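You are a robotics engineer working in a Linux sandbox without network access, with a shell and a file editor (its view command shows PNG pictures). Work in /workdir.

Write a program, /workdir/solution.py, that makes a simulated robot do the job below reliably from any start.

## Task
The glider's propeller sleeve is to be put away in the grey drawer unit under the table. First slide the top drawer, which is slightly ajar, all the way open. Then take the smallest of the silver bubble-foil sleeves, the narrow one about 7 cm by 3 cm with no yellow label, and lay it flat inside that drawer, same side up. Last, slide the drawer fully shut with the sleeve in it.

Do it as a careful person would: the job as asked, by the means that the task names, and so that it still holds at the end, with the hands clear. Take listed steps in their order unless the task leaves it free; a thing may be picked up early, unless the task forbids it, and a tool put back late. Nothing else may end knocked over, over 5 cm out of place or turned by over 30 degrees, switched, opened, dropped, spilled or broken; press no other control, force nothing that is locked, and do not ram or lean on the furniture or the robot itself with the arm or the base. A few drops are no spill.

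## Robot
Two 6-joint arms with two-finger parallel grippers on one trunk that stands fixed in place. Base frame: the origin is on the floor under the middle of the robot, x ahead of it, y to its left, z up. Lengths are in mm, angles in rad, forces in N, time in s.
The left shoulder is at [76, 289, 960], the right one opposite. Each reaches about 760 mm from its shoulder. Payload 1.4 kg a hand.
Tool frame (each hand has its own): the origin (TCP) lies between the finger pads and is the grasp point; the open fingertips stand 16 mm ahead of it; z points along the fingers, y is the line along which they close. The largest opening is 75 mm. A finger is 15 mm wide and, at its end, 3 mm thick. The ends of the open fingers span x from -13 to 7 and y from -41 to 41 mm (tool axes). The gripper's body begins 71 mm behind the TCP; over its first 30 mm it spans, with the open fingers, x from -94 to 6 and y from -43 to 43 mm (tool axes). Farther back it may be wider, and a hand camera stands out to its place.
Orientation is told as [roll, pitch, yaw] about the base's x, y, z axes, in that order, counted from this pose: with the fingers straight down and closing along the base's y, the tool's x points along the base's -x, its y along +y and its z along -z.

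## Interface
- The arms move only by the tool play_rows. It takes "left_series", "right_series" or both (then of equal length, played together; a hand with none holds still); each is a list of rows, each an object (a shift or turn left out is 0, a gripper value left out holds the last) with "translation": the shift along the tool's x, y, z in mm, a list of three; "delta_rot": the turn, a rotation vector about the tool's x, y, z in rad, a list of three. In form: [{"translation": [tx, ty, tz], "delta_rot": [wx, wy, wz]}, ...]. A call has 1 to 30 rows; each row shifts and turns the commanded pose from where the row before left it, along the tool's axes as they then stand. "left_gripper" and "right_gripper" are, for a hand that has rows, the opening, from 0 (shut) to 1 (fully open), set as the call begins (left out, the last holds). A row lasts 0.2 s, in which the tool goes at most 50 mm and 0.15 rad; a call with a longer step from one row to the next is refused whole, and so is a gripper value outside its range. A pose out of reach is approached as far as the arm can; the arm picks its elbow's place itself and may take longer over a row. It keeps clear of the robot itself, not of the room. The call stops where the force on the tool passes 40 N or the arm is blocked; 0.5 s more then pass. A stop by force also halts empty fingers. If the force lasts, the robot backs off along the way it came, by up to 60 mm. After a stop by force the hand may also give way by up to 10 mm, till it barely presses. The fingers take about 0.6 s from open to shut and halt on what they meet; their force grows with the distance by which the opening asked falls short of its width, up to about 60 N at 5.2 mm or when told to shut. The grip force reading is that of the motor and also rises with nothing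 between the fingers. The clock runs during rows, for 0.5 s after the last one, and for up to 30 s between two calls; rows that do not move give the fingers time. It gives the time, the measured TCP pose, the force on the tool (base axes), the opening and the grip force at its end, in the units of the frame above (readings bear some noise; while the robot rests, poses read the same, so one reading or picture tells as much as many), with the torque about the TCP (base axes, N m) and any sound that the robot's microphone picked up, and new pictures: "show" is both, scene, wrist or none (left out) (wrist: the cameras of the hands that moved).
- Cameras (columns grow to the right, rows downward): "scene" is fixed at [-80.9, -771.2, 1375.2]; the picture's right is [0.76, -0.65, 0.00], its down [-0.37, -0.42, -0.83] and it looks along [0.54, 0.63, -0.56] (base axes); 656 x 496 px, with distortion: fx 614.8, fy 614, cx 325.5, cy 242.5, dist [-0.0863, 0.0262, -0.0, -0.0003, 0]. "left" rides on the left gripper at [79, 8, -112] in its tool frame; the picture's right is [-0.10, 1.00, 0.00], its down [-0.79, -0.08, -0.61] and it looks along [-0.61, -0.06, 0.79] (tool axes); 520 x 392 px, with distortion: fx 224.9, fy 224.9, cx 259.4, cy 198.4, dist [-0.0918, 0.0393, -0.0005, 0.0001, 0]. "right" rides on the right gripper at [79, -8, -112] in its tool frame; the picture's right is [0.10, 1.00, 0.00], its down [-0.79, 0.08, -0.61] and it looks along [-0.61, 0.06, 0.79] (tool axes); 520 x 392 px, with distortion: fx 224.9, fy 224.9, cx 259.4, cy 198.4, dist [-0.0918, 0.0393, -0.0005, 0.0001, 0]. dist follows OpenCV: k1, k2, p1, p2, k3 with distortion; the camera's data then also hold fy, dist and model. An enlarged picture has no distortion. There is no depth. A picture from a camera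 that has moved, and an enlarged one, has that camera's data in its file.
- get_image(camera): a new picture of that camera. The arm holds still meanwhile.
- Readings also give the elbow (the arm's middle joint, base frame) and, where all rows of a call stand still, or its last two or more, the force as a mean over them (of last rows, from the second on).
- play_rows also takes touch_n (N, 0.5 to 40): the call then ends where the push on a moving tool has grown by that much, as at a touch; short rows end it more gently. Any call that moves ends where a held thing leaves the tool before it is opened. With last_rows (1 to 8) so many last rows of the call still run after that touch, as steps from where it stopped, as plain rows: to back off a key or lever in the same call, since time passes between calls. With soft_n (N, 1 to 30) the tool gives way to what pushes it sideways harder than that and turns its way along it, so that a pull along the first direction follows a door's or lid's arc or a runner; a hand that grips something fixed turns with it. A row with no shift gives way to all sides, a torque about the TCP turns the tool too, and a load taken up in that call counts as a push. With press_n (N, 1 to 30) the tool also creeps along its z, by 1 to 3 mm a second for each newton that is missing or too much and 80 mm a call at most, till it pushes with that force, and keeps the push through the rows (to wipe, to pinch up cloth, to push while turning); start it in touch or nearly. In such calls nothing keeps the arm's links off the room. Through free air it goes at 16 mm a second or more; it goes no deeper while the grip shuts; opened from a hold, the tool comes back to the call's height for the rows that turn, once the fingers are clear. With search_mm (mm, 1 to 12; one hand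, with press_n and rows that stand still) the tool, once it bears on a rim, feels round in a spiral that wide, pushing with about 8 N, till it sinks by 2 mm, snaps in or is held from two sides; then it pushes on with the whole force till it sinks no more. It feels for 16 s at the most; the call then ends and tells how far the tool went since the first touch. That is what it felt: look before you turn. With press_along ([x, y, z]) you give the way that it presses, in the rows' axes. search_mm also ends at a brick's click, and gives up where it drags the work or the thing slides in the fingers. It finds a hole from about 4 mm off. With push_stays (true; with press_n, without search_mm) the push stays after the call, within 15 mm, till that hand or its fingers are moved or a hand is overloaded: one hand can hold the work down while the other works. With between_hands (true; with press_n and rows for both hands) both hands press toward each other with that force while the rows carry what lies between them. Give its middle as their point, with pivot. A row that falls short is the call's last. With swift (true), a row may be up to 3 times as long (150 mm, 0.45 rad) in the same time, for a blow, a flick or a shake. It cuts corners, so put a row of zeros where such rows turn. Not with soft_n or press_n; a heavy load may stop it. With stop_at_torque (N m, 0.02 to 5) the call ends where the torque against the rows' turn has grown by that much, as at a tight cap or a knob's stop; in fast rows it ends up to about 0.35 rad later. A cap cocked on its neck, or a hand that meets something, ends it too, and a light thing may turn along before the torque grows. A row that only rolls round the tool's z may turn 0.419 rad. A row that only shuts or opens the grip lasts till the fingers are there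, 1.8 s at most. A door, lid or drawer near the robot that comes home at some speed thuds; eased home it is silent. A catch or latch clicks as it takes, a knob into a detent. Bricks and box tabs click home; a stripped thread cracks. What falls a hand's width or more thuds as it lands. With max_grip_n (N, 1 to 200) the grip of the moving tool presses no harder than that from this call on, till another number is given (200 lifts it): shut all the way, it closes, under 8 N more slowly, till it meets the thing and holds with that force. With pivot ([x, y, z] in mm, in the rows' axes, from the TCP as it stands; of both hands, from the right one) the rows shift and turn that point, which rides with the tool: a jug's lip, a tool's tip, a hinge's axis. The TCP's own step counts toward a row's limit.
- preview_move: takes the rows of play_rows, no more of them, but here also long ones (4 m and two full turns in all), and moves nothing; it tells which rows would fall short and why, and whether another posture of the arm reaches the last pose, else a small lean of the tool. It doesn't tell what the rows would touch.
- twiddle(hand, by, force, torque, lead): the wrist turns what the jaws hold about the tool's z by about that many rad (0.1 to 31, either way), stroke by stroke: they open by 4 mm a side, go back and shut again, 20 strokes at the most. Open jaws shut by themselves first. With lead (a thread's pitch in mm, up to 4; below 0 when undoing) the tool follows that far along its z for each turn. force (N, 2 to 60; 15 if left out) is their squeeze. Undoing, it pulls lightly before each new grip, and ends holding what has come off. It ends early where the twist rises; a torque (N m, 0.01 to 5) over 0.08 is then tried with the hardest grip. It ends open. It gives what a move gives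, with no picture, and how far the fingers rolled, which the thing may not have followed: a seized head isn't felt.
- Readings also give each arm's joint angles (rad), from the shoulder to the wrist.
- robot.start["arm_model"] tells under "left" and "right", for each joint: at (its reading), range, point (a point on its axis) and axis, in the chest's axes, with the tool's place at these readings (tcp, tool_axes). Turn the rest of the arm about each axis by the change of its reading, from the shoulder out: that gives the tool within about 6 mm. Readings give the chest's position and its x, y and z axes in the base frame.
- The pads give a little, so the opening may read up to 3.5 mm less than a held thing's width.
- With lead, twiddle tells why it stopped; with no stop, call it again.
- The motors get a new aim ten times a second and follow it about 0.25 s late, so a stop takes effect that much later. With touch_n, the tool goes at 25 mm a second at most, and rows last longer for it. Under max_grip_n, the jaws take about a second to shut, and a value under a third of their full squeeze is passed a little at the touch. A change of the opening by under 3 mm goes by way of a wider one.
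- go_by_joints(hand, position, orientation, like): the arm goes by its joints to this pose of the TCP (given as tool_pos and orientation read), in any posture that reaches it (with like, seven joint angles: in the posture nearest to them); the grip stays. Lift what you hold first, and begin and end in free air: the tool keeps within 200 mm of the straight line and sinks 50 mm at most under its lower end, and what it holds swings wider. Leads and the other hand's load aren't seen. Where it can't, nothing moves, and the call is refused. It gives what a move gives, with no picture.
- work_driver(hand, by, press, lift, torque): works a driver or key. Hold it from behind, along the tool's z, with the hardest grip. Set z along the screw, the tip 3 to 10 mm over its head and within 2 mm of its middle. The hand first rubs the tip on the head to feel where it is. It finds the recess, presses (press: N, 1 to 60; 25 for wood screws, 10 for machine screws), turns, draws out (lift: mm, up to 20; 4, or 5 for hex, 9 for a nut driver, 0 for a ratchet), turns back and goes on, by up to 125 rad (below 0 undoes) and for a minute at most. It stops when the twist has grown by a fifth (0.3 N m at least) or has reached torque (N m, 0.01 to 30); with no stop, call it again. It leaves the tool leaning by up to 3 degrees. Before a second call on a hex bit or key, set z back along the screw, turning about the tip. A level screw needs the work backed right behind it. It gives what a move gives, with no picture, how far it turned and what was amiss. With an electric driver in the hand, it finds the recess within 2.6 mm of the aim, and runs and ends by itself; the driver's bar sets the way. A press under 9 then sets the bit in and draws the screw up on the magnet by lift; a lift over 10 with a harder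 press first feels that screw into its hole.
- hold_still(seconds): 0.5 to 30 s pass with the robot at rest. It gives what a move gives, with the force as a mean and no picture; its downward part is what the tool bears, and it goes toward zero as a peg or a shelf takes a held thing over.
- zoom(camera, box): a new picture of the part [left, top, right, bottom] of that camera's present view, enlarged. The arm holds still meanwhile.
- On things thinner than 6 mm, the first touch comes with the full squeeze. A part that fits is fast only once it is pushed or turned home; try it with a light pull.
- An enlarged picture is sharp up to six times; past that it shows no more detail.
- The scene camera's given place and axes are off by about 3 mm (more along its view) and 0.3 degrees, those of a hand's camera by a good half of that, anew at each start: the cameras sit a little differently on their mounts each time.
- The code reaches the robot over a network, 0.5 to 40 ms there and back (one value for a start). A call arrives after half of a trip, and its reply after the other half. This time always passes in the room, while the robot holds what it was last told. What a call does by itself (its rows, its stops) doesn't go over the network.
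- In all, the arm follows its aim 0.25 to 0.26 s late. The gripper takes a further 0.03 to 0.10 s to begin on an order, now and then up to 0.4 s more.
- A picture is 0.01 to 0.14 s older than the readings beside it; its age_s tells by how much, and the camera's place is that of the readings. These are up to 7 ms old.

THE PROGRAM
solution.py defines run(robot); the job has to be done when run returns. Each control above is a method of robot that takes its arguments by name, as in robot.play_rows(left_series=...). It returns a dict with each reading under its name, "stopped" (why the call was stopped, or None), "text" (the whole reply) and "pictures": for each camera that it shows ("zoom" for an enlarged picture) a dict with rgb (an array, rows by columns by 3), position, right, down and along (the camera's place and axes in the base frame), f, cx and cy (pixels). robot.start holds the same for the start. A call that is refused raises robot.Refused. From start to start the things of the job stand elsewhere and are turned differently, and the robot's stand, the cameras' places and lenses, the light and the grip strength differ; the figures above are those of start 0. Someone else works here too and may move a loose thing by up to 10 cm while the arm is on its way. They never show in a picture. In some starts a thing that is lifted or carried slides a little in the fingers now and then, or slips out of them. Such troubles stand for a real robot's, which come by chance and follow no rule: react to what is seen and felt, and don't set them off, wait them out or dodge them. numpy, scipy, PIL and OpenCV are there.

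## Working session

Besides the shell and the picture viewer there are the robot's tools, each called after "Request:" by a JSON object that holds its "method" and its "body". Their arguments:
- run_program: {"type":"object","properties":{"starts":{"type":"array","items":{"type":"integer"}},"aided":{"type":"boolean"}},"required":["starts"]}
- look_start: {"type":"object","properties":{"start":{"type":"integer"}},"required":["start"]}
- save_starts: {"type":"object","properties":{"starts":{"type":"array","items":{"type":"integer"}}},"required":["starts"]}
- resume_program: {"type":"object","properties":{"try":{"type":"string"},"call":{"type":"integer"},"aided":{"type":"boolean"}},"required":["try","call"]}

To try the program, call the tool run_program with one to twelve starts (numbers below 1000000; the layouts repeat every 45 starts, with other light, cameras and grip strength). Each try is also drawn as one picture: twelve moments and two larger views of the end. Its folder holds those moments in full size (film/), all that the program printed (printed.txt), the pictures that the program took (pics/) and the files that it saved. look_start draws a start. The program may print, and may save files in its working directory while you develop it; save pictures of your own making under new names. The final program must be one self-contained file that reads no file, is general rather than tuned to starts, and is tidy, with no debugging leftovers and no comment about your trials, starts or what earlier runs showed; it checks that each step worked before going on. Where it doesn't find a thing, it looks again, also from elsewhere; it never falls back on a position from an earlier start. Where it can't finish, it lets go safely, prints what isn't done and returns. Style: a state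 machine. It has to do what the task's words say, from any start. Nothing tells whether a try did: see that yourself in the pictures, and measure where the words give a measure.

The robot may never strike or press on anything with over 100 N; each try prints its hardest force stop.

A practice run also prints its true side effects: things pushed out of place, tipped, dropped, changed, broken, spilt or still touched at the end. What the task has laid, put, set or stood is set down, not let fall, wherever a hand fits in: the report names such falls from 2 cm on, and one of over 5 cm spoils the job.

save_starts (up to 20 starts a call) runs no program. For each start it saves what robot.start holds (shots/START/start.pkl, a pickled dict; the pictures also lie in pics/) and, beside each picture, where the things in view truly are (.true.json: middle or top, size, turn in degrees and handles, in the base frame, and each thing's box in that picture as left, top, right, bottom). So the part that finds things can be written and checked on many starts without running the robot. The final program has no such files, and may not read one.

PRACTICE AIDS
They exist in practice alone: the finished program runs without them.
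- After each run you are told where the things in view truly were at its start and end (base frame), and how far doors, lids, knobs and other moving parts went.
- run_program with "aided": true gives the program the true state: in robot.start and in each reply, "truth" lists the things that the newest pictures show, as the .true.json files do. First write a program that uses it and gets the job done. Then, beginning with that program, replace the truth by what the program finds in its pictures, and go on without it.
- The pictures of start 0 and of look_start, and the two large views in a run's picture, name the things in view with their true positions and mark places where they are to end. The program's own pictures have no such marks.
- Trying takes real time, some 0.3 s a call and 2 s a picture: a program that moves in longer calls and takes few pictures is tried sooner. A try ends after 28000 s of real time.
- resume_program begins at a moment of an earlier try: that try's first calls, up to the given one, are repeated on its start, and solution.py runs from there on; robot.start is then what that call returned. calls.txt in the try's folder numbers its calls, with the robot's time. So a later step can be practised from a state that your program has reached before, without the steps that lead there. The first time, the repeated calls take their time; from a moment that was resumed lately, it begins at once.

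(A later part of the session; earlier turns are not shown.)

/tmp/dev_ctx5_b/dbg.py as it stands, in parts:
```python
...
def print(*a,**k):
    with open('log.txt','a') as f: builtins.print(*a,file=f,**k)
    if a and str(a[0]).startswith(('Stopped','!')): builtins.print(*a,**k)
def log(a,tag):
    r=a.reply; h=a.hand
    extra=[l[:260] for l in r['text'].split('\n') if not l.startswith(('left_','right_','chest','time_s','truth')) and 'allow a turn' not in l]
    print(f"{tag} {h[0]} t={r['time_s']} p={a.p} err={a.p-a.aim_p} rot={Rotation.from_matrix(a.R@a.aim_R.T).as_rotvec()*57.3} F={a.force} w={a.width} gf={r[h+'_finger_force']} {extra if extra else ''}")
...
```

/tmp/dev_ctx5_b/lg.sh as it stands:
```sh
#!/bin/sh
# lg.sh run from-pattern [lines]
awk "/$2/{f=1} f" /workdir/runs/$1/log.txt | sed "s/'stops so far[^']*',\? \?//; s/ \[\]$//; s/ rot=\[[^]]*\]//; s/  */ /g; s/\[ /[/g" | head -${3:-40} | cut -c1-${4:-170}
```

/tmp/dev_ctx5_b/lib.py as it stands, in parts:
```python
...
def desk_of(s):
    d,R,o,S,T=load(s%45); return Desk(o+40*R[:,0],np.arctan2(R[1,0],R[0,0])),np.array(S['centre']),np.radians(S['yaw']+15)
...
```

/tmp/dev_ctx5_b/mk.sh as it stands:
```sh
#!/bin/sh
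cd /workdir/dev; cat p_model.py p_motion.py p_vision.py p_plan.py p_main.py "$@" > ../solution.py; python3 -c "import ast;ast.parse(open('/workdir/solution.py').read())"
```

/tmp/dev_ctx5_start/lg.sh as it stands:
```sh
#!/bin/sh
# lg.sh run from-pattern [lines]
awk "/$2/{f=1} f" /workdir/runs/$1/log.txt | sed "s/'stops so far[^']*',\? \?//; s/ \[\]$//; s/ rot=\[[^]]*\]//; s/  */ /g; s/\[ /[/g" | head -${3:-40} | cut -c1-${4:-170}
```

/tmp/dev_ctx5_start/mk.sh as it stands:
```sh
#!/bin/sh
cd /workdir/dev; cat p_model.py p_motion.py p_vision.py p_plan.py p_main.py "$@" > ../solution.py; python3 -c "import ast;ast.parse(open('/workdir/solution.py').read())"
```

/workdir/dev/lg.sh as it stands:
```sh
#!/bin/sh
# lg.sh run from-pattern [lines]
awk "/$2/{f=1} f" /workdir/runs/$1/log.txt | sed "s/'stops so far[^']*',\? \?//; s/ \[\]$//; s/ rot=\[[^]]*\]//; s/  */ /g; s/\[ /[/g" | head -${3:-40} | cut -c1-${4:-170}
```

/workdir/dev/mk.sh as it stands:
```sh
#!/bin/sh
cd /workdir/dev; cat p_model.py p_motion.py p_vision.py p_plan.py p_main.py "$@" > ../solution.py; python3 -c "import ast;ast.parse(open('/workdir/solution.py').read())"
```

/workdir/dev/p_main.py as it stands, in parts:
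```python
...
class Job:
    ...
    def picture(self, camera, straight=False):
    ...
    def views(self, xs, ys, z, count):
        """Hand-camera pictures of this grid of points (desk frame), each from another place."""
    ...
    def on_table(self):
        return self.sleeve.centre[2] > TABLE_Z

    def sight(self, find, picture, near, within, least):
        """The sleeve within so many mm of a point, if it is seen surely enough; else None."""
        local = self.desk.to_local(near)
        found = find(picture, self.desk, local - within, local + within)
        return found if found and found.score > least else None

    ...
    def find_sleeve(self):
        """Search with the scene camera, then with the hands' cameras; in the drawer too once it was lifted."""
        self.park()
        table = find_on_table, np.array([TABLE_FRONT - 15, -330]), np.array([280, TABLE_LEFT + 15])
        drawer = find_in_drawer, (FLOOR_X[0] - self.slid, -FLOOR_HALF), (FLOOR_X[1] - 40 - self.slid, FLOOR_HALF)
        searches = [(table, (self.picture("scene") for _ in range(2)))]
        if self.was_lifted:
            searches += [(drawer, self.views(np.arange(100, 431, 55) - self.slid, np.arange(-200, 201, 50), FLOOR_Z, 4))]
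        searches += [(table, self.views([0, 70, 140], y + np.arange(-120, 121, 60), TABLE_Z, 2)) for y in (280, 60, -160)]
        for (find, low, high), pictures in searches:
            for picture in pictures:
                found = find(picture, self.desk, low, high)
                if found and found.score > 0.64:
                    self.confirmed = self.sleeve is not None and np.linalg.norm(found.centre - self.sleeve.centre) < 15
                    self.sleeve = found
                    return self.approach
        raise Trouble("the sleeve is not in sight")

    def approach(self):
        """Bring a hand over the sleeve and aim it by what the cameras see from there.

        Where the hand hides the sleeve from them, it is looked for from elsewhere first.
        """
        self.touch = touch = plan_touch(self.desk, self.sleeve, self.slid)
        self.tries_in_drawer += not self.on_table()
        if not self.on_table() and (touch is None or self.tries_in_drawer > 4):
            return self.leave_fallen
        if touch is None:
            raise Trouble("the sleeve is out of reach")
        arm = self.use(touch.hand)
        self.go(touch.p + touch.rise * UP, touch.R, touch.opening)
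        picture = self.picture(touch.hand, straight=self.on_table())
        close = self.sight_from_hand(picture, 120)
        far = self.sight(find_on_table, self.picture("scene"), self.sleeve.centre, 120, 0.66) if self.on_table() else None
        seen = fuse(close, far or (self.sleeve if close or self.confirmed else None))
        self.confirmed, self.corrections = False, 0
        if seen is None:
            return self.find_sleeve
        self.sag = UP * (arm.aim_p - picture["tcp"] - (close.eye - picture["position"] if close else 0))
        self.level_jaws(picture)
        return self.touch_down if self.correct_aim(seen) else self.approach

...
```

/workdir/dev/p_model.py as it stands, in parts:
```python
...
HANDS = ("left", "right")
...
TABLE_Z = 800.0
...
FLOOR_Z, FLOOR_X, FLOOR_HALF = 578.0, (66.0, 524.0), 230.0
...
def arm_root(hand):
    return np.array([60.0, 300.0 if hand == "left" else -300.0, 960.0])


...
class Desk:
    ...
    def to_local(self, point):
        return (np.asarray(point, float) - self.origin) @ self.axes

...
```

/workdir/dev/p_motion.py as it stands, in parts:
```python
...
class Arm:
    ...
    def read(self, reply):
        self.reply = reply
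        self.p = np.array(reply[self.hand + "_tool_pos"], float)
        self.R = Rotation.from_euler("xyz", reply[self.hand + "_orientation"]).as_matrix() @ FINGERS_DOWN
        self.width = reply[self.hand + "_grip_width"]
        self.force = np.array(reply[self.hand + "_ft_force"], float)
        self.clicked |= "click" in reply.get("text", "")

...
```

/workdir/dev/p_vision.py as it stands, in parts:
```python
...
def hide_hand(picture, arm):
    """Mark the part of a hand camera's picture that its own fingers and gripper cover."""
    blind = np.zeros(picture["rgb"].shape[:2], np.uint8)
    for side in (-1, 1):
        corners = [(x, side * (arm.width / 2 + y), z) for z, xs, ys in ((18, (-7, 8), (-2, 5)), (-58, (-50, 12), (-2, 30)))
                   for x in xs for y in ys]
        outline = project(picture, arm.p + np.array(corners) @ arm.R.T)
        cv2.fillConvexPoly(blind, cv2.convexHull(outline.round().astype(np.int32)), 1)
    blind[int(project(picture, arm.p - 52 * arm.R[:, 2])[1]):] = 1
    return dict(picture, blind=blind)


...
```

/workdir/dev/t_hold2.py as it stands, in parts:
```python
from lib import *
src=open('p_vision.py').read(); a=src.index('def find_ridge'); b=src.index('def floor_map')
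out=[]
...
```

```bash
cd /workdir/dev; python3 - <<'EOF'
s=open('p_main.py').read()
s=s.replace('''        if self.was_lifted:
            searches += [(drawer, self.views(np.arange(100, 431, 55) - self.slid, np.arange(-200, 201, 50), FLOOR_Z, 4))]
        searches += [(table, self.views([0, 70, 140], y + np.arange(-120, 121, 60), TABLE_Z, 2)) for y in (280, 60, -160)]
''','''        if self.was_lifted:
            xs, ys = np.arange(100, 431, 55) - self.slid, np.arange(-200, 201, 50)
            searches.append((drawer, self.views(xs, ys, FLOOR_Z, 4)))
        for y in (280, 60, -160):
            searches.append((table, self.views([0, 70, 140], y + np.arange(-120, 121, 60), TABLE_Z, 2)))
''')
s=s.replace('''        far = self.sight(find_on_table, self.picture("scene"), self.sleeve.centre, 120, 0.66) if self.on_table() else None
''','''        far = None
        if self.on_table():
            far = self.sight(find_on_table, self.picture("scene"), self.sleeve.centre, 120, 0.66)
''')
open('p_main.py','w').write(s)
s=open('p_vision.py').read()
s=s.replace('''    for side in (-1, 1):
        corners = [(x, side * (arm.width / 2 + y), z) for z, xs, ys in ((18, (-7, 8), (-2, 5)), (-58, (-50, 12), (-2, 30)))
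                   for x in xs for y in ys]
''','''    tip_and_root = ((18, (-7, 8), (-2, 5)), (-58, (-50, 12), (-2, 30)))
    for side in (-1, 1):
        corners = [(x, side * (arm.width / 2 + y), z) for z, xs, ys in tip_and_root for x in xs for y in ys]
''')
open('p_vision.py','w').write(s)
EOF
awk 'length>120{print FILENAME":"FNR": "length}' p_*.py
cat > t_dist.py <<'EOF'
from lib import *
import re
seen=set()
for f in sorted(glob.glob('/workdir/runs/0[123]*/log.txt')):
    s=int(f.split('/')[3].split('start')[1]); last=None; touched=False
    for l in open(f):
        if l.startswith(('== rake','== pick','== lay','== tran')): touched=True
        m=re.search(r'pic \d+ (\S+) \S+ \(\[(.*?)\], (-?[\d.]+), (\d+)\)',l)
        if m:
            c=np.array([float(x) for x in m[2].split(',')])
            if last is not None and not touched and np.linalg.norm(c-last[0])>25 and s not in seen:
                seen.add(s); d=desk_of(s)[0]; far=lambda c:min(np.linalg.norm((c-arm_root(h))[:2]) for h in HANDS)
                print(s,s%45,m[1],d.to_local(last[0])[:2].round(),'->',d.to_local(c)[:2].round(),round(far(last[0])),'->',round(far(c)),float(m[3])-last[1])
            last=(c,float(m[3])); touched=False
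EOF
python3 t_dist.py; ls -d ../runs/0[123]*/ | sed 's/.*start//' | sort -u | wc -l
```

```text
17 17 pick [ 23. 209.] -> [ 40. 230.] 734 -> 757 -67.0
2 2 pick [ 77. 362.] -> [124. 306.] 720 -> 778 2.0
3 3 pick [ 93. 219.] -> [ 89. 170.] 538 -> 558 -8.0
32 32 pick [129. 207.] -> [116. 210.] 654 -> 641 0.0
7 7 pick [133. 223.] -> [130. 225.] 430 -> 427 0.0
36 36 drag [125. 203.] -> [ 89. 218.] 683 -> 644 -6.0
9 9 approach [ 38. 278.] -> [ 75. 274.] 581 -> 618 4.0
21 21 hold_wall [-164.  108.] -> [-55. 108.] 464 -> 554 0.0
33 33 hold_wall [-138.   93.] -> [-35.  93.] 493 -> 579 0.0
104 14 touch_down [63. 98.] -> [128.  92.] 539 -> 593 2.0
106 16 hold_wall [-171.  149.] -> [-63. 149.] 434 -> 527 0.0
93 3 touch_down [ 96. 243.] -> [ 36. 190.] 530 -> 503 2.0
97 7 touch_down [133. 223.] -> [101. 283.] 430 -> 368 -1.0
113 23 hold_wall [-232.  103.] -> [-144.  103.] 415 -> 483 0.0
129 39 hold_wall [-164.  112.] -> [-75. 112.] 461 -> 535 0.0
99 9 hold_wall [-153.  131.] -> [-60. 131.] 459 -> 538 0.0
139 4 approach [ -0. 351.] -> [ 41. 293.] 729 -> 729 0.0
73
```

```bash
cd /workdir/dev; ./mk.sh dbg.py aid.py; mkdir -p /tmp/dev_ctx6_a; cp p_*.py /tmp/dev_ctx6_a
```

```text
(no output)
```

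Request:
{"method": "run_program", "body": {"starts": [271,272,274,276,278,285,287,290,291,296,305,311], "aided": true}}

```text
start 271: the program ran to its end; ended at 192 s after 108 calls; force stops 0; side effects: none; picture: runs/037_start271/film.png
truly, at the start (base frame, mm): top table drawer unit drawer middle [634.0, -337.0, 588.0], slid to 40.0 (shut 0.0, open 445.0); padded propeller sleeve middle [723.0, -151.0, 804.0], turned 118.0 degrees; pencil middle [572.0, -259.0, 582.0], turned -132.0 degrees
truly, at the end (base frame, mm): top table drawer unit drawer middle [663.0, -366.0, 588.0], slid to 0.0 (shut 0.0, open 445.0); padded propeller sleeve middle [814.0, -346.0, 583.0], turned 123.0 degrees
truly, parts that move: top table drawer unit drawer slides from 0 (shut) to 445 (open) mm: 40 at the start, 0 to 445 on the way, 0 at the end; second table drawer unit drawer slides from 0 (shut) to 445 (open) mm: 0 at the start, 0 to 0 on the way, 0 at the end; third table drawer unit drawer slides from 0 (shut) to 445 (open) mm: 0 at the start, 0 to 0 on the way, 0 at the end; calibrate button slides from 0 (shut) to 2 (open) mm: -0 at the start, -0 to -0 on the way, -0 at the end; aileron stick turns from -28 (shut) to 28 (open) degrees: -0 at the start, -0 to -0 on the way, -0 at the end; transmitter power switch slides from 0 (shut) to 12 (open) mm: 0 at the start, 0 to 0 on the way, 0 at the end; throttle stick turns from -28 (shut) to 28 (open) degrees: -28 at the start, -28 to -28 on the way, -28 at the end; flap switch turns from -18 (shut) to 18 (open) degrees: -18 at the start, -18 to -18 on the way, -18 at the end
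! surv open2 insp find appr touc rake appr touc pick lay_ chec shut2 <click> fini [short]

start 272: the program ran to its end; ended at 237 s after 150 calls; force stops 0; side effects: none; picture: runs/037_start272/film.png
truly, at the start (base frame, mm): top table drawer unit drawer middle [887.0, -190.0, 588.0], slid to 40.0 (shut 0.0, open 445.0); padded propeller sleeve middle [769.0, 172.0, 804.0], turned -125.0 degrees
truly, at the end (base frame, mm): top table drawer unit drawer middle [927.0, -190.0, 588.0], slid to 0.0 (shut 0.0, open 445.0); padded propeller sleeve middle [991.0, -41.0, 583.0], turned 166.0 degrees; vice screw bar middle [180.0, 555.0, 896.0], turned to -0.0 degrees (shut 0.0, open 200.0); vice jaw middle [180.0, 630.0, 920.0], slid to -0.0 (shut 0.0, open 80.0)
truly, parts that move: top table drawer unit drawer slides from 0 (shut) to 445 (open) mm: 40 at the start, -0 to 445 on the way, 0 at the end; vice screw bar turns from 0 (shut) to 200 (open) degrees: -0 at the start, -0 to -0 on the way, -0 at the end; vice jaw slides from 0 (shut) to 80 (open) mm: -0 at the start, -0 to -0 on the way, -0 at the end; second table drawer unit drawer slides from 0 (shut) to 445 (open) mm: 0 at the start, 0 to 0 on the way, 0 at the end; third table drawer unit drawer slides from 0 (shut) to 445 (open) mm: 0 at the start, 0 to 0 on the way, 0 at the end; calibrate button slides from 0 (shut) to 2 (open) mm: -0 at the start, -0 to -0 on the way, -0 at the end; throttle stick turns from -28 (shut) to 28 (open) degrees: -28 at the start, -28 to -28 on the way, -28 at the end; transmitter power switch slides from 0 (shut) to 12 (open) mm: 0 at the start, 0 to 0 on the way, 0 at the end
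! surv open2 insp find appr touc rake appr touc rake appr touc pick tran find appr touc pick lay_ chec shut2 <click> fini

start 274: the program ran to its end; ended at 310 s after 195 calls; force stops 0; side effects: none; picture: runs/037_start274/film.png
truly, at the start (base frame, mm): top table drawer unit drawer middle [635.0, -337.0, 588.0], slid to 40.0 (shut 0.0, open 445.0); padded propeller sleeve middle [744.0, 50.0, 804.0], turned -45.0 degrees
truly, at the end (base frame, mm): top table drawer unit drawer middle [348.0, -51.0, 588.0], slid to 445.0 (shut 0.0, open 445.0); padded propeller sleeve middle [744.0, 50.0, 804.0], turned -45.0 degrees; top table drawer unit drawer inside top [391.0, -94.0, 578.0], turned -135.0 degrees
truly, parts that move: top table drawer unit drawer slides from 0 (shut) to 445 (open) mm: 40 at the start, 40 to 445 on the way, 445 at the end; second table drawer unit drawer slides from 0 (shut) to 445 (open) mm: 0 at the start, 0 to 0 on the way, 0 at the end; third table drawer unit drawer slides from 0 (shut) to 445 (open) mm: 0 at the start, 0 to 0 on the way, 0 at the end; calibrate button slides from 0 (shut) to 2 (open) mm: -0 at the start, -0 to -0 on the way, -0 at the end; throttle stick turns from -28 (shut) to 28 (open) degrees: -28 at the start, -28 to -28 on the way, -28 at the end; transmitter power switch slides from 0 (shut) to 12 (open) mm: 0 at the start, 0 to 0 on the way, 0 at the end; rate switch turns from -18 (shut) to 18 (open) degrees: -18 at the start, -18 to -18 on the way, -18 at the end; aileron stick turns from -28 (shut) to 28 (open) degrees: -0 at the start, -0 to -0 on the way, -0 at the end
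Stopped: the step 'approach' keeps failing. Not done: lay the sleeve in the drawer; shut the drawer.
! surv open2 insp find appr3 find appr3 find appr3 find [short] appr3 find appr5 find [short] appr3 find appr3 find appr3 find appr3 find appr

start 276: the program ran to its end; ended at 222 s after 125 calls; force stops 0; side effects: none; picture: runs/037_start276/film.png
truly, at the start (base frame, mm): top table drawer unit drawer middle [634.0, -408.0, 588.0], slid to 40.0 (shut 0.0, open 445.0); padded propeller sleeve middle [763.0, -16.0, 804.0], turned 153.0 degrees
truly, at the end (base frame, mm): top table drawer unit drawer middle [663.0, -436.0, 588.0], slid to -0.0 (shut 0.0, open 445.0); padded propeller sleeve middle [796.0, -355.0, 583.0], turned 169.0 degrees
truly, parts that move: top table drawer unit drawer slides from 0 (shut) to 445 (open) mm: 40 at the start, 0 to 445 on the way, -0 at the end; second table drawer unit drawer slides from 0 (shut) to 445 (open) mm: 0 at the start, 0 to 0 on the way, 0 at the end; calibrate button slides from 0 (shut) to 2 (open) mm: -0 at the start, -0 to -0 on the way, -0 at the end; third table drawer unit drawer slides from 0 (shut) to 445 (open) mm: 0 at the start, 0 to 0 on the way, 0 at the end; throttle stick turns from -28 (shut) to 28 (open) degrees: -28 at the start, -28 to -28 on the way, -28 at the end; transmitter power switch slides from 0 (shut) to 12 (open) mm: 0 at the start, 0 to 0 on the way, 0 at the end; aileron stick turns from -28 (shut) to 28 (open) degrees: -0 at the start, -0 to -0 on the way, -0 at the end; rate switch turns from -18 (shut) to 18 (open) degrees: -18 at the start, -18 to -18 on the way, -18 at the end
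! surv open2 insp find appr touc pick tran find appr touc pick lay_ chec shut2 <click> fini

start 278: the program ran to its end; ended at 203 s after 132 calls; force stops 0; side effects: none; picture: runs/037_start278/film.png
truly, at the start (base frame, mm): top table drawer unit drawer middle [837.0, -140.0, 588.0], slid to 40.0 (shut 0.0, open 445.0); padded propeller sleeve middle [704.0, 101.0, 804.0], turned 86.0 degrees
truly, at the end (base frame, mm): top table drawer unit drawer middle [877.0, -140.0, 588.0], slid to 0.0 (shut 0.0, open 445.0); padded propeller sleeve middle [941.0, -22.0, 583.0], turned 165.0 degrees
truly, parts that move: top table drawer unit drawer slides from 0 (shut) to 445 (open) mm: 40 at the start, 0 to 445 on the way, 0 at the end; second table drawer unit drawer slides from 0 (shut) to 445 (open) mm: 0 at the start, 0 to 0 on the way, 0 at the end; third table drawer unit drawer slides from 0 (shut) to 445 (open) mm: 0 at the start, 0 to 0 on the way, 0 at the end; calibrate button slides from 0 (shut) to 2 (open) mm: -0 at the start, -0 to -0 on the way, -0 at the end; aileron stick turns from -28 (shut) to 28 (open) degrees: -0 at the start, -0 to -0 on the way, -0 at the end; throttle stick turns from -28 (shut) to 28 (open) degrees: -28 at the start, -28 to -28 on the way, -28 at the end; transmitter power switch slides from 0 (shut) to 12 (open) mm: 0 at the start, 0 to 0 on the way, 0 at the end; rate switch turns from -18 (shut) to 18 (open) degrees: -18 at the start, -18 to -18 on the way, -18 at the end
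! surv open2 [short] open insp find appr touc rake appr touc pick lay_ chec shut2 <click> fini

start 285: the program ran to its end; ended at 219 s after 133 calls; force stops 0; side effects: none; picture: runs/037_start285/film.png
truly, at the start (base frame, mm): top table drawer unit drawer middle [887.0, -190.0, 588.0], slid to 40.0 (shut 0.0, open 445.0); padded propeller sleeve middle [767.0, 171.0, 804.0], turned -50.0 degrees
truly, at the end (base frame, mm): top table drawer unit drawer middle [927.0, -190.0, 588.0], slid to 0.0 (shut 0.0, open 445.0); padded propeller sleeve middle [996.0, -67.0, 583.0], turned -32.0 degrees
truly, parts that move: top table drawer unit drawer slides from 0 (shut) to 445 (open) mm: 40 at the start, 0 to 445 on the way, 0 at the end; second table drawer unit drawer slides from 0 (shut) to 445 (open) mm: 0 at the start, 0 to 0 on the way, 0 at the end; third table drawer unit drawer slides from 0 (shut) to 445 (open) mm: 0 at the start, 0 to 0 on the way, 0 at the end; calibrate button slides from 0 (shut) to 2 (open) mm: -0 at the start, -0 to -0 on the way, -0 at the end; throttle stick turns from -28 (shut) to 28 (open) degrees: -28 at the start, -28 to -28 on the way, -28 at the end; transmitter power switch slides from 0 (shut) to 12 (open) mm: 0 at the start, 0 to 0 on the way, 0 at the end; rate switch turns from -18 (shut) to 18 (open) degrees: -18 at the start, -18 to -18 on the way, -18 at the end; aileron stick turns from -28 (shut) to 28 (open) degrees: -0 at the start, -0 to -0 on the way, -0 at the end
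! surv open2 insp find [short] appr touc rake appr touc pick tran find appr touc pick lay_ chec shut2 <click> fini

start 287: the program ran to its end; ended at 176 s after 98 calls; force stops 0; side effects: none; picture: runs/037_start287/film.png
truly, at the start (base frame, mm): top table drawer unit drawer middle [705.0, -267.0, 588.0], slid to 40.0 (shut 0.0, open 445.0); padded propeller sleeve middle [731.0, 3.0, 804.0], turned 46.0 degrees
truly, at the end (base frame, mm): top table drawer unit drawer middle [734.0, -295.0, 588.0], slid to 0.0 (shut 0.0, open 445.0); padded propeller sleeve middle [842.0, -252.0, 583.0], turned 53.0 degrees
truly, parts that move: top table drawer unit drawer slides from 0 (shut) to 445 (open) mm: 40 at the start, 0 to 445 on the way, 0 at the end; second table drawer unit drawer slides from 0 (shut) to 445 (open) mm: 0 at the start, 0 to 0 on the way, 0 at the end; third table drawer unit drawer slides from 0 (shut) to 445 (open) mm: 0 at the start, 0 to 0 on the way, 0 at the end; calibrate button slides from 0 (shut) to 2 (open) mm: -0 at the start, -0 to -0 on the way, -0 at the end; throttle stick turns from -28 (shut) to 28 (open) degrees: -28 at the start, -28 to -28 on the way, -28 at the end; aileron stick turns from -28 (shut) to 28 (open) degrees: -0 at the start, -0 to -0 on the way, -0 at the end; transmitter power switch slides from 0 (shut) to 12 (open) mm: 0 at the start, 0 to 0 on the way, 0 at the end; flap switch turns from -18 (shut) to 18 (open) degrees: -18 at the start, -18 to -18 on the way, -18 at the end
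! surv open insp find appr touc rake appr touc pick lay_ chec shut2 <click> fini

start 290: the program ran to its end; ended at 196 s after 110 calls; force stops 0; side effects: none; picture: runs/037_start290/film.png
truly, at the start (base frame, mm): top table drawer unit drawer middle [634.0, -337.0, 588.0], slid to 40.0 (shut 0.0, open 445.0); padded propeller sleeve middle [761.0, 18.0, 804.0], turned 12.0 degrees
truly, at the end (base frame, mm): top table drawer unit drawer middle [613.0, -316.0, 588.0], slid to 70.4 (shut 0.0, open 445.0); padded propeller sleeve middle [718.0, -240.0, 583.0], turned -17.0 degrees
truly, parts that move: top table drawer unit drawer slides from 0 (shut) to 445 (open) mm: 40 at the start, 40 to 445 on the way, 70.4 at the end; second table drawer unit drawer slides from 0 (shut) to 445 (open) mm: 0 at the start, 0 to 0 on the way, 0 at the end; third table drawer unit drawer slides from 0 (shut) to 445 (open) mm: 0 at the start, 0 to 0 on the way, 0 at the end; calibrate button slides from 0 (shut) to 2 (open) mm: -0 at the start, -0 to -0 on the way, -0 at the end; throttle stick turns from -28 (shut) to 28 (open) degrees: -28 at the start, -28 to -28 on the way, -28 at the end; transmitter power switch slides from 0 (shut) to 12 (open) mm: 0 at the start, 0 to 0 on the way, 0 at the end; aileron stick turns from -28 (shut) to 28 (open) degrees: -0 at the start, -0 to -0 on the way, -0 at the end; rate switch turns from -18 (shut) to 18 (open) degrees: -18 at the start, -18 to -18 on the way, -18 at the end
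Stopped: the arm is held up on its way. Not done: shut the drawer.
! surv open2 insp find appr touc pick tran find appr touc pick lay_ chec shut2 [short]4

start 291: the program ran to its end; ended at 238 s after 154 calls; force stops 0; side effects: none; picture: runs/037_start291/film.png
truly, at the start (base frame, mm): top table drawer unit drawer middle [787.0, -90.0, 588.0], slid to 40.0 (shut 0.0, open 445.0); padded propeller sleeve middle [698.0, 188.0, 804.0], turned -98.0 degrees
truly, at the end (base frame, mm): top table drawer unit drawer middle [827.0, -90.0, 588.0], slid to 0.0 (shut 0.0, open 445.0); padded propeller sleeve middle [876.0, 48.0, 583.0], turned -25.0 degrees
truly, parts that move: top table drawer unit drawer slides from 0 (shut) to 445 (open) mm: 40 at the start, 0 to 445 on the way, 0 at the end; second table drawer unit drawer slides from 0 (shut) to 445 (open) mm: 0 at the start, 0 to 0 on the way, 0 at the end; third table drawer unit drawer slides from 0 (shut) to 445 (open) mm: 0 at the start, 0 to 0 on the way, 0 at the end; calibrate button slides from 0 (shut) to 2 (open) mm: -0 at the start, -0 to -0 on the way, -0 at the end; throttle stick turns from -28 (shut) to 28 (open) degrees: -28 at the start, -28 to -28 on the way, -28 at the end; transmitter power switch slides from 0 (shut) to 12 (open) mm: 0 at the start, 0 to 0 on the way, 0 at the end; aileron stick turns from -28 (shut) to 28 (open) degrees: -0 at the start, -0 to -0 on the way, -0 at the end; rate switch turns from -18 (shut) to 18 (open) degrees: -18 at the start, -18 to -18 on the way, -18 at the end
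! surv open3 [short] open insp find appr touc rake appr touc pick lay_ chec shut4 <click> fini

start 296: the program ran to its end; ended at 221 s after 144 calls; force stops 0; side effects: none; picture: runs/037_start296/film.png
truly, at the start (base frame, mm): top table drawer unit drawer middle [787.0, -240.0, 588.0], slid to 40.0 (shut 0.0, open 445.0); padded propeller sleeve middle [694.0, 29.0, 804.0], turned 16.0 degrees
truly, at the end (base frame, mm): top table drawer unit drawer middle [827.0, -240.0, 588.0], slid to 0.0 (shut 0.0, open 445.0); padded propeller sleeve middle [885.0, -93.0, 583.0], turned 1.0 degrees; vice screw bar middle [80.0, 505.0, 896.0], turned to -0.0 degrees (shut 0.0, open 200.0); vice jaw middle [80.0, 580.0, 920.0], slid to -0.0 (shut 0.0, open 80.0)
truly, parts that move: top table drawer unit drawer slides from 0 (shut) to 445 (open) mm: 40 at the start, 0 to 445 on the way, 0 at the end; vice screw bar turns from 0 (shut) to 200 (open) degrees: -0 at the start, -0 to -0 on the way, -0 at the end; vice jaw slides from 0 (shut) to 80 (open) mm: -0 at the start, -0 to -0 on the way, -0 at the end; second table drawer unit drawer slides from 0 (shut) to 445 (open) mm: 0 at the start, 0 to 0 on the way, 0 at the end; third table drawer unit drawer slides from 0 (shut) to 445 (open) mm: 0 at the start, 0 to 0 on the way, 0 at the end; throttle stick turns from -28 (shut) to 28 (open) degrees: -28 at the start, -28 to -28 on the way, -28 at the end; aileron stick turns from -28 (shut) to 28 (open) degrees: -0 at the start, -0 to -0 on the way, -0 at the end; servo tester switch slides from 0 (shut) to 12 (open) mm: 0 at the start, 0 to 0 on the way, 0 at the end
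! surv open4 insp find appr touc rake appr touc pick lay_ chec shut2 <click> fini [short]

start 305: the program ran to its end; ended at 245 s after 145 calls; force stops 0; side effects: none; picture: runs/037_start305/film.png
truly, at the start (base frame, mm): top table drawer unit drawer middle [635.0, -337.0, 588.0], slid to 40.0 (shut 0.0, open 445.0); padded propeller sleeve middle [735.0, -21.0, 804.0], turned 15.0 degrees
truly, at the end (base frame, mm): top table drawer unit drawer middle [663.0, -366.0, 588.0], slid to 0.0 (shut 0.0, open 445.0); padded propeller sleeve middle [795.0, -315.0, 583.0], turned 54.0 degrees
truly, parts that move: top table drawer unit drawer slides from 0 (shut) to 445 (open) mm: 40 at the start, 0 to 445 on the way, 0 at the end; second table drawer unit drawer slides from 0 (shut) to 445 (open) mm: 0 at the start, 0 to 0 on the way, 0 at the end; third table drawer unit drawer slides from 0 (shut) to 445 (open) mm: 0 at the start, 0 to 0 on the way, 0 at the end; calibrate button slides from 0 (shut) to 2 (open) mm: -0 at the start, -0 to -0 on the way, -0 at the end; throttle stick turns from -28 (shut) to 28 (open) degrees: -28 at the start, -28 to -28 on the way, -28 at the end; transmitter power switch slides from 0 (shut) to 12 (open) mm: 0 at the start, 0 to 0 on the way, 0 at the end; aileron stick turns from -28 (shut) to 28 (open) degrees: -0 at the start, -0 to -0 on the way, -0 at the end; flap switch turns from -18 (shut) to 18 (open) degrees: -18 at the start, -18 to -18 on the way, -18 at the end
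! surv open2 insp find appr touc rake appr touc rake appr touc rake appr touc pick lay_ chec shut2 [short] <click> fini

start 311: the program ran to its end; ended at 298 s after 245 calls; force stops 0; side effects: none; picture: runs/037_start311/film.png
truly, at the start (base frame, mm): top table drawer unit drawer middle [787.0, -90.0, 588.0], slid to 40.0 (shut 0.0, open 445.0); padded propeller sleeve middle [680.0, 166.0, 804.0], turned -97.0 degrees
truly, at the end (base frame, mm): top table drawer unit drawer middle [827.0, -90.0, 588.0], slid to 0.0 (shut 0.0, open 445.0); padded propeller sleeve middle [873.0, 21.0, 583.0], turned -42.0 degrees
truly, parts that move: top table drawer unit drawer slides from 0 (shut) to 445 (open) mm: 40 at the start, 0 to 445 on the way, 0 at the end; second table drawer unit drawer slides from 0 (shut) to 445 (open) mm: 0 at the start, 0 to 0 on the way, 0 at the end; third table drawer unit drawer slides from 0 (shut) to 445 (open) mm: 0 at the start, 0 to 0 on the way, 0 at the end; calibrate button slides from 0 (shut) to 2 (open) mm: -0 at the start, -0 to -0 on the way, -0 at the end; throttle stick turns from -28 (shut) to 28 (open) degrees: -28 at the start, -28 to -28 on the way, -28 at the end; aileron stick turns from -28 (shut) to 28 (open) degrees: -0 at the start, -0 to -0 on the way, -0 at the end; transmitter power switch slides from 0 (shut) to 12 (open) mm: 0 at the start, 0 to 0 on the way, 0 at the end; flap switch turns from -18 (shut) to 18 (open) degrees: -18 at the start, -18 to -18 on the way, -18 at the end
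! surv open5 insp find appr13 touc appr4 touc pick lay_ chec shut4 <click> fini
```

```bash
cd /workdir/dev; ./lg.sh 037_start274 "== find_sleeve" 62 170; echo; echo ======290; awk '/== shut_drawer/{f=1} f' ../runs/037_start290/log.txt | sed "s/'stops so far[^']*',\? \?//; s/  */ /g" | tail -22 | cut -c1-420
```

```text
== find_sleeve slid 445
 24r l t=79.3 p=[145.9 299.1 990.5] err=[4. -0.8 3.5] F=[1.5 1.8 3.7] w=74.9 gf=0.0 
 pic 47 find_sleeve ['scene'] ([744.0, 50.0, 804.0], -30.0, 0) 445.0
 match_sleeve 0.91 [745.5 59. 804.5] -30 elev 39
== approach slid 445
 plan_grasp None
 plan_rake left [753.3 83.2 807.5] head -9 pitch 28 roll -90 pull [-125.9 -125.9 0. ]
 24r l t=85.4 p=[753.7 82. 873.8] err=[0.4 -1.2 4.3] F=[-16.5 5.3 2.1] w=0.0 gf=0.0 
 pic 51 approach ['left'] ([744.0, 50.0, 804.0], -30.0, 0) 445.0
 true_turn [-2.3 3.4 0.4]
 match_sleeve 0.91 [748.6 45.2 804.5] -30 elev 48
 match_sleeve 0.48 [687.8 40. 804.5] -15 elev 57
 match_sleeve 0.90 [747.1 45.3 804.5] -30 elev 49
 match_sleeve 0.48 [687.6 39.8 804.5] -15 elev 57
 pic 52 approach ['scene'] ([744.0, 50.0, 804.0], -30.0, 0) 445.0
 match_sleeve 0.37 [805.2 118.1 804.5] 120 elev 39
 fuse [687.6 39.8 804.5]
 jaw tilt -49.1 sag 46
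== approach slid 445
 plan_grasp None
 plan_rake left [689. 64.6 813.7] head 7 pitch 28 roll 0 pull [-79. -136.8 0. ]
 14r l t=91.8 p=[690.7 64. 863.8] err=[1.7 -0.6 -11.9] F=[5.8 -1.8 -0.8] w=0.0 gf=0.1 
 pic 55 approach ['left'] ([744.0, 50.0, 804.0], -30.0, 0) 445.0
 true_turn [-1.7 2.4 0. ]
 match_sleeve 0.58 [831.7 24.1 804.5] -15 elev 10
 match_sleeve 0.90 [744.9 42.2 804.5] -30 elev 10
 pic 56 approach ['scene'] ([744.0, 50.0, 804.0], -30.0, 0) 445.0
 match_sleeve 0.92 [743.9 59.6 804.5] -30 elev 39
 fuse [743. 42.3 804.5]
 jaw tilt -1.9 sag 27
== approach slid 445
 plan_grasp None
 plan_rake left [751.6 69.1 808.9] head -21 pitch 28 roll -105 pull [-125.9 -125.9 0. ]
 15r l t=97.1 p=[750.4 65.1 872.5] err=[-1.2 -4. 1.6] F=[-10.3 2.4 1.1] w=0.0 gf=0.0 
 pic 59 approach ['left'] ([744.0, 50.0, 804.0], -30.0, 0) 445.0
 true_turn [-1.9 3.7 0.2]
 match_sleeve 0.91 [747.5 48.4 804.5] -30 elev 51
 match_sleeve 0.41 [679.7 44.6 804.5] -8 elev 62
 match_sleeve 0.91 [748. 48.6 804.5] -30 elev 51
 match_sleeve 0.41 [679.8 44.7 804.5] -8 elev 62
 pic 60 approach ['scene'] ([744.0, 50.0, 804.0], -30.0, 0) 445.0
 match_sleeve 0.38 [805.1 118.1 804.5] 120 elev 39
 fuse None
== find_sleeve slid 445
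 24r l t=104.3 p=[147.6 299.4 989.8] err=[5.7 -0.5 2.8] F=[1.5 -2.8 3.4] w=0.0 gf=0.0 
 pic 62 find_sleeve ['scene'] ([744.0, 50.0, 804.0], -30.0, 0) 445.0
 match_sleeve 0.91 [745.5 59. 804.5] -30 elev 39
== approach slid 445
 plan_grasp None
 plan_rake left [753.3 83.2 807.5] head -9 pitch 28 roll -90 pull [-125.9 -125.9 0. ]
 24r l t=110.4 p=[753.7 82.5 872.1] err=[0.4 -0.7 2.6] F=[-12.5 4.2 1.9] w=0.0 gf=0.0 
 pic 65 approach ['left'] ([744.0, 50.0, 804.0], -30.0, 0) 445.0
 true_turn [-1.9 3. 0.4]
 match_sleeve 0.91 [749.6 46.3 804.5] -30 elev 47
 match_sleeve 0.46 [687.6 39.8 804.5] -15 elev 56
 match_sleeve 0.91 [748.2 46.3 804.5] -30 elev 47
 match_sleeve 0.47 [686.5 40.8 804.5] -15 elev 56
 pic 66 approach ['scene'] ([744.0, 50.0, 804.0], -30.0, 0) 445.0
 match_sleeve 0.37 [805.2 118.1 804.5] 120 elev 39
 fuse [686.5 40.8 804.5]
 jaw tilt -49.1 sag 48
== approach slid 445

======290
== shut_drawer slid 445
 plan_stroke panel left 445->65 False head -60 pitch 25 roll 0
 23r r t=164.5 p=[ 147.3 -301.4 989. ] err=[ 5.4 -1.3 2. ] rot=[-0.5 -0.2 -0.2] F=[ 2.1 -2.1 4.3] w=49.7 gf=0.1 
 24r l t=169.9 p=[321.1 277.7 613.5] err=[0.7 0.8 0.7] rot=[0.6 0.2 0.1] F=[0.3 0.1 2.5] w=0.0 gf=12.0 
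 8r l t=172.0 p=[342.3 254.1 615.7] err=[-2.9 1.9 2.9] rot=[-0.4 0.4 0.7] F=[-2.2 3.1 1.8] w=0.0 gf=12.3 
 5r l t=173.6 p=[355.8 239.8 614.6] err=[-3.5 1.7 1.8] rot=[-0.2 0.7 0.7] F=[-2.4 4.7 5.3] w=0.0 gf=12.1 
 28r l t=179.7 p=[609.2 -16.2 612.8] err=[-4.9 0.1 0. ] rot=[-0.3 1.2 -0.9] F=[-10.1 6.3 7.9] w=0.0 gf=11.6 
 1r l t=180.4 p=[609.6 -16.3 613. ] err=[-2.5 -2. 0.2] rot=[-0.4 1. -0.8] F=[2.1 0.4 0.8] w=0.0 gf=12.5 
 1r l t=181.2 p=[609.7 -16.1 612.9] err=[-2.4 -1.8 0.1] rot=[-0.4 1. -0.8] F=[2.1 0. 0.8] w=0.0 gf=11.9 
 5r l t=182.7 p=[580.6 8.2 600.7] err=[ -6.7 -2.2 -12.1] rot=[ 0.3 1.4 -0. ] F=[ 4. -1.5 -4.8] w=0.0 gf=12.3 
== shut_drawer slid 72
 plan_stroke panel right 72->0 True head -45 pitch 25 roll -90
 26r l t=188.9 p=[147. 295.9 987.9] err=[ 5.1 -4. 0.9] rot=[-0.2 -0.5 -0.6] F=[1.2 1.5 3.9] w=0.0 gf=12.6 ["left hand out of reach, approached as far as the arm can: row 26 (row 26: the arm would meet the robot's body; short by 4.0 mm and 0.0 rad)"]
 1r l t=190.4 p=[146.7 298.6 989.7] err=[ 4.8 -1.3 2.7] rot=[-0.3 -0.9 -0. ] F=[0.3 1. 1.7] w=0.0 gf=12.1 ["left hand out of reach, approached as far as the arm can: row 1 (row 1: the arm would meet the robot's body; short by 3.0 mm and 0.0 rad)"]
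 1r l t=191.9 p=[146.5 298.8 990.4] err=[ 4.6 -1.1 3.4] rot=[-0.4 -0.7 -0.4] F=[ 0.5 -2.1 1.9] w=0.0 gf=12.2 ["left hand out of reach, approached as far as the arm can: row 1 (row 1: the arm would meet the robot's body; short by 3.0 mm and 0.0 rad)"]
Stopped: the arm is held up on its way. Not done: shut the drawer.
 2r l t=193.1 p=[145.9 298.3 989.4] err=[-11.9 1.4 -2.4] rot=[0.3 0.1 0.4] F=[1.5 0.2 1. ] w=45.5 gf=0.1 
 5r l t=194.6 p=[ 131.5 299. 1020.8] err=[ -8.6 1.3 -12.3] rot=[0.5 0.6 0.6] F=[-0.7 1. -4.9] w=45.5 gf=0.0 ['left hand out of reach, approached as far as the arm can: row 5 (row 5: joint 4 at its end (1 is at the shoulder); short by 8.0 mm and 0.0 rad)']
 2r l t=196.3 p=[141.5 299.2 990.3] err=[-0.4 -0.7 3.3] rot=[-0.1 0. -0.3] F=[-0.9 0.4 2.4] w=45.5 gf=0.0 
! surv open2 insp find appr touc pick tran find appr touc pick lay_ chec shut2 [short]4
```

```bash
cd /workdir/dev; ./lg.sh 037_start311 "== find_sleeve" 60 150
```

```text
== find_sleeve slid 445
 18r r t=106.6 p=[144.7 -299.5 989.7] err=[2.8 0.6 2.7] F=[1.2 -2.4 1.6] w=74.6 gf=0.1 
 pic 78 find_sleeve ['scene'] ([680.0, 166.0, 804.0], -82.0, 0) 445.0
 match_sleeve 0.94 [675.3 170.3 804.5] 97 elev 40
== approach slid 445
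 plan_grasp left [671.9 173.8 816.4] head -47 pitch 46 roll 0
 22r l t=112.1 p=[670. 177.6 878. ] err=[-1.9 3.8 -0.4] F=[5.3 -0.2 2.6] w=74.9 gf=0.2 
 pic 83 approach ['left'] ([680.0, 166.0, 804.0], -82.0, 0) 445.0
 true_turn [2.1 -6.5 -1.1]
 match_sleeve 0.89 [691.8 171.7 804.5] 97 elev 33
 match_sleeve 0.93 [699.4 164.4 804.5] 97 elev 33
 pic 84 approach ['scene'] ([680.0, 166.0, 804.0], -82.0, 0) 445.0
 match_sleeve 0.00 [641.7 68.5 804.5] 135 elev 38
 fuse [691.3 172.6 804.5]
 jaw tilt 6.0 sag -10
== approach slid 445
 plan_grasp left [687.6 175.7 816.4] head -41 pitch 46 roll 0
 3r l t=117.0 p=[682. 177.3 870.2] err=[-1.5 1.1 -7.2] F=[-4. 1.1 -0.7] w=74.9 gf=0.1 
 pic 88 approach ['left'] ([680.0, 166.0, 804.0], -82.0, 0) 445.0
 true_turn [2.3 -6.1 -1.3]
 match_sleeve 0.87 [701.7 169.5 804.5] 97 elev 29
 match_sleeve 0.91 [709.8 162.6 804.5] 97 elev 29
 pic 89 approach ['scene'] ([680.0, 166.0, 804.0], -82.0, 0) 445.0
 match_sleeve 0.00 [644.2 73.8 804.5] 127 elev 39
 fuse [700.3 171. 804.5]
 jaw tilt 4.9 sag 4
== approach slid 445
 plan_grasp None
 plan_rake left [716.8 171.3 810.3] head -1 pitch 40 roll -90 pull [-78. 0. 0.]
 22r l t=125.2 p=[715.8 171.1 862.4] err=[-1. -0.2 -9.9] F=[7.1 -0.3 -0.9] w=0.0 gf=37.5 
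 pic 92 approach ['left'] ([612.0, 173.0, 804.0], -75.0, 0) 445.0
 true_turn [2.6 -4.6 -1.2]
 match_sleeve 0.61 [623.8 165.4 804.5] 97 elev 59
 match_sleeve 0.66 [624. 167.2 804.5] 105 elev 59
 pic 93 approach ['scene'] ([612.0, 173.0, 804.0], -75.0, 0) 445.0
 match_sleeve 0.89 [607.3 177.5 804.5] 105 elev 42
 fuse [624.2 168.6 804.5]
 jaw tilt -46.0 sag 5
== approach slid 445
 plan_grasp left [622.3 172.2 817.1] head -63 pitch 54 roll 0
 26r l t=132.6 p=[621.7 175.2 877. ] err=[-0.6 3. -2.1] F=[-2.9 1.1 -1.1] w=74.9 gf=0.1 
 pic 96 approach ['left'] ([612.0, 173.0, 804.0], -75.0, 0) 445.0
 true_turn [1.4 -6.4 -1.7]
 match_sleeve 0.84 [627.3 177.6 804.5] 105 elev 42
 match_sleeve 0.89 [629.9 172.6 804.5] 105 elev 42
 pic 97 approach ['scene'] ([612.0, 173.0, 804.0], -75.0, 0) 445.0
 match_sleeve 0.81 [607.8 176.2 804.5] 105 elev 42
 fuse [627.6 177.1 804.5]
 jaw tilt 6.4 sag -5
== approach slid 445
 plan_grasp left [625.9 181.7 816.4] head -69 pitch 46 roll 0
 2r l t=135.3 p=[625.7 181.7 882.8] err=[-0.2 0. 4.4] F=[-3.4 -0.5 -0.7] w=74.9 gf=0.2 
 pic 100 approach ['left'] ([612.0, 173.0, 804.0], -75.0, 0) 445.0
 true_turn [1.8 -7.1 -1.5]
 match_sleeve 0.83 [625.8 181.6 804.5] 105 elev 38
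 match_sleeve 0.88 [629.7 173.8 804.5] 105 elev 38
 pic 101 approach ['scene'] ([612.0, 173.0, 804.0], -75.0, 0) 445.0
 match_sleeve 0.91 [607.8 178.7 804.5] 105 elev 42
 fuse [628.2 178.6 804.5]
 jaw tilt 7.8 sag -13
```

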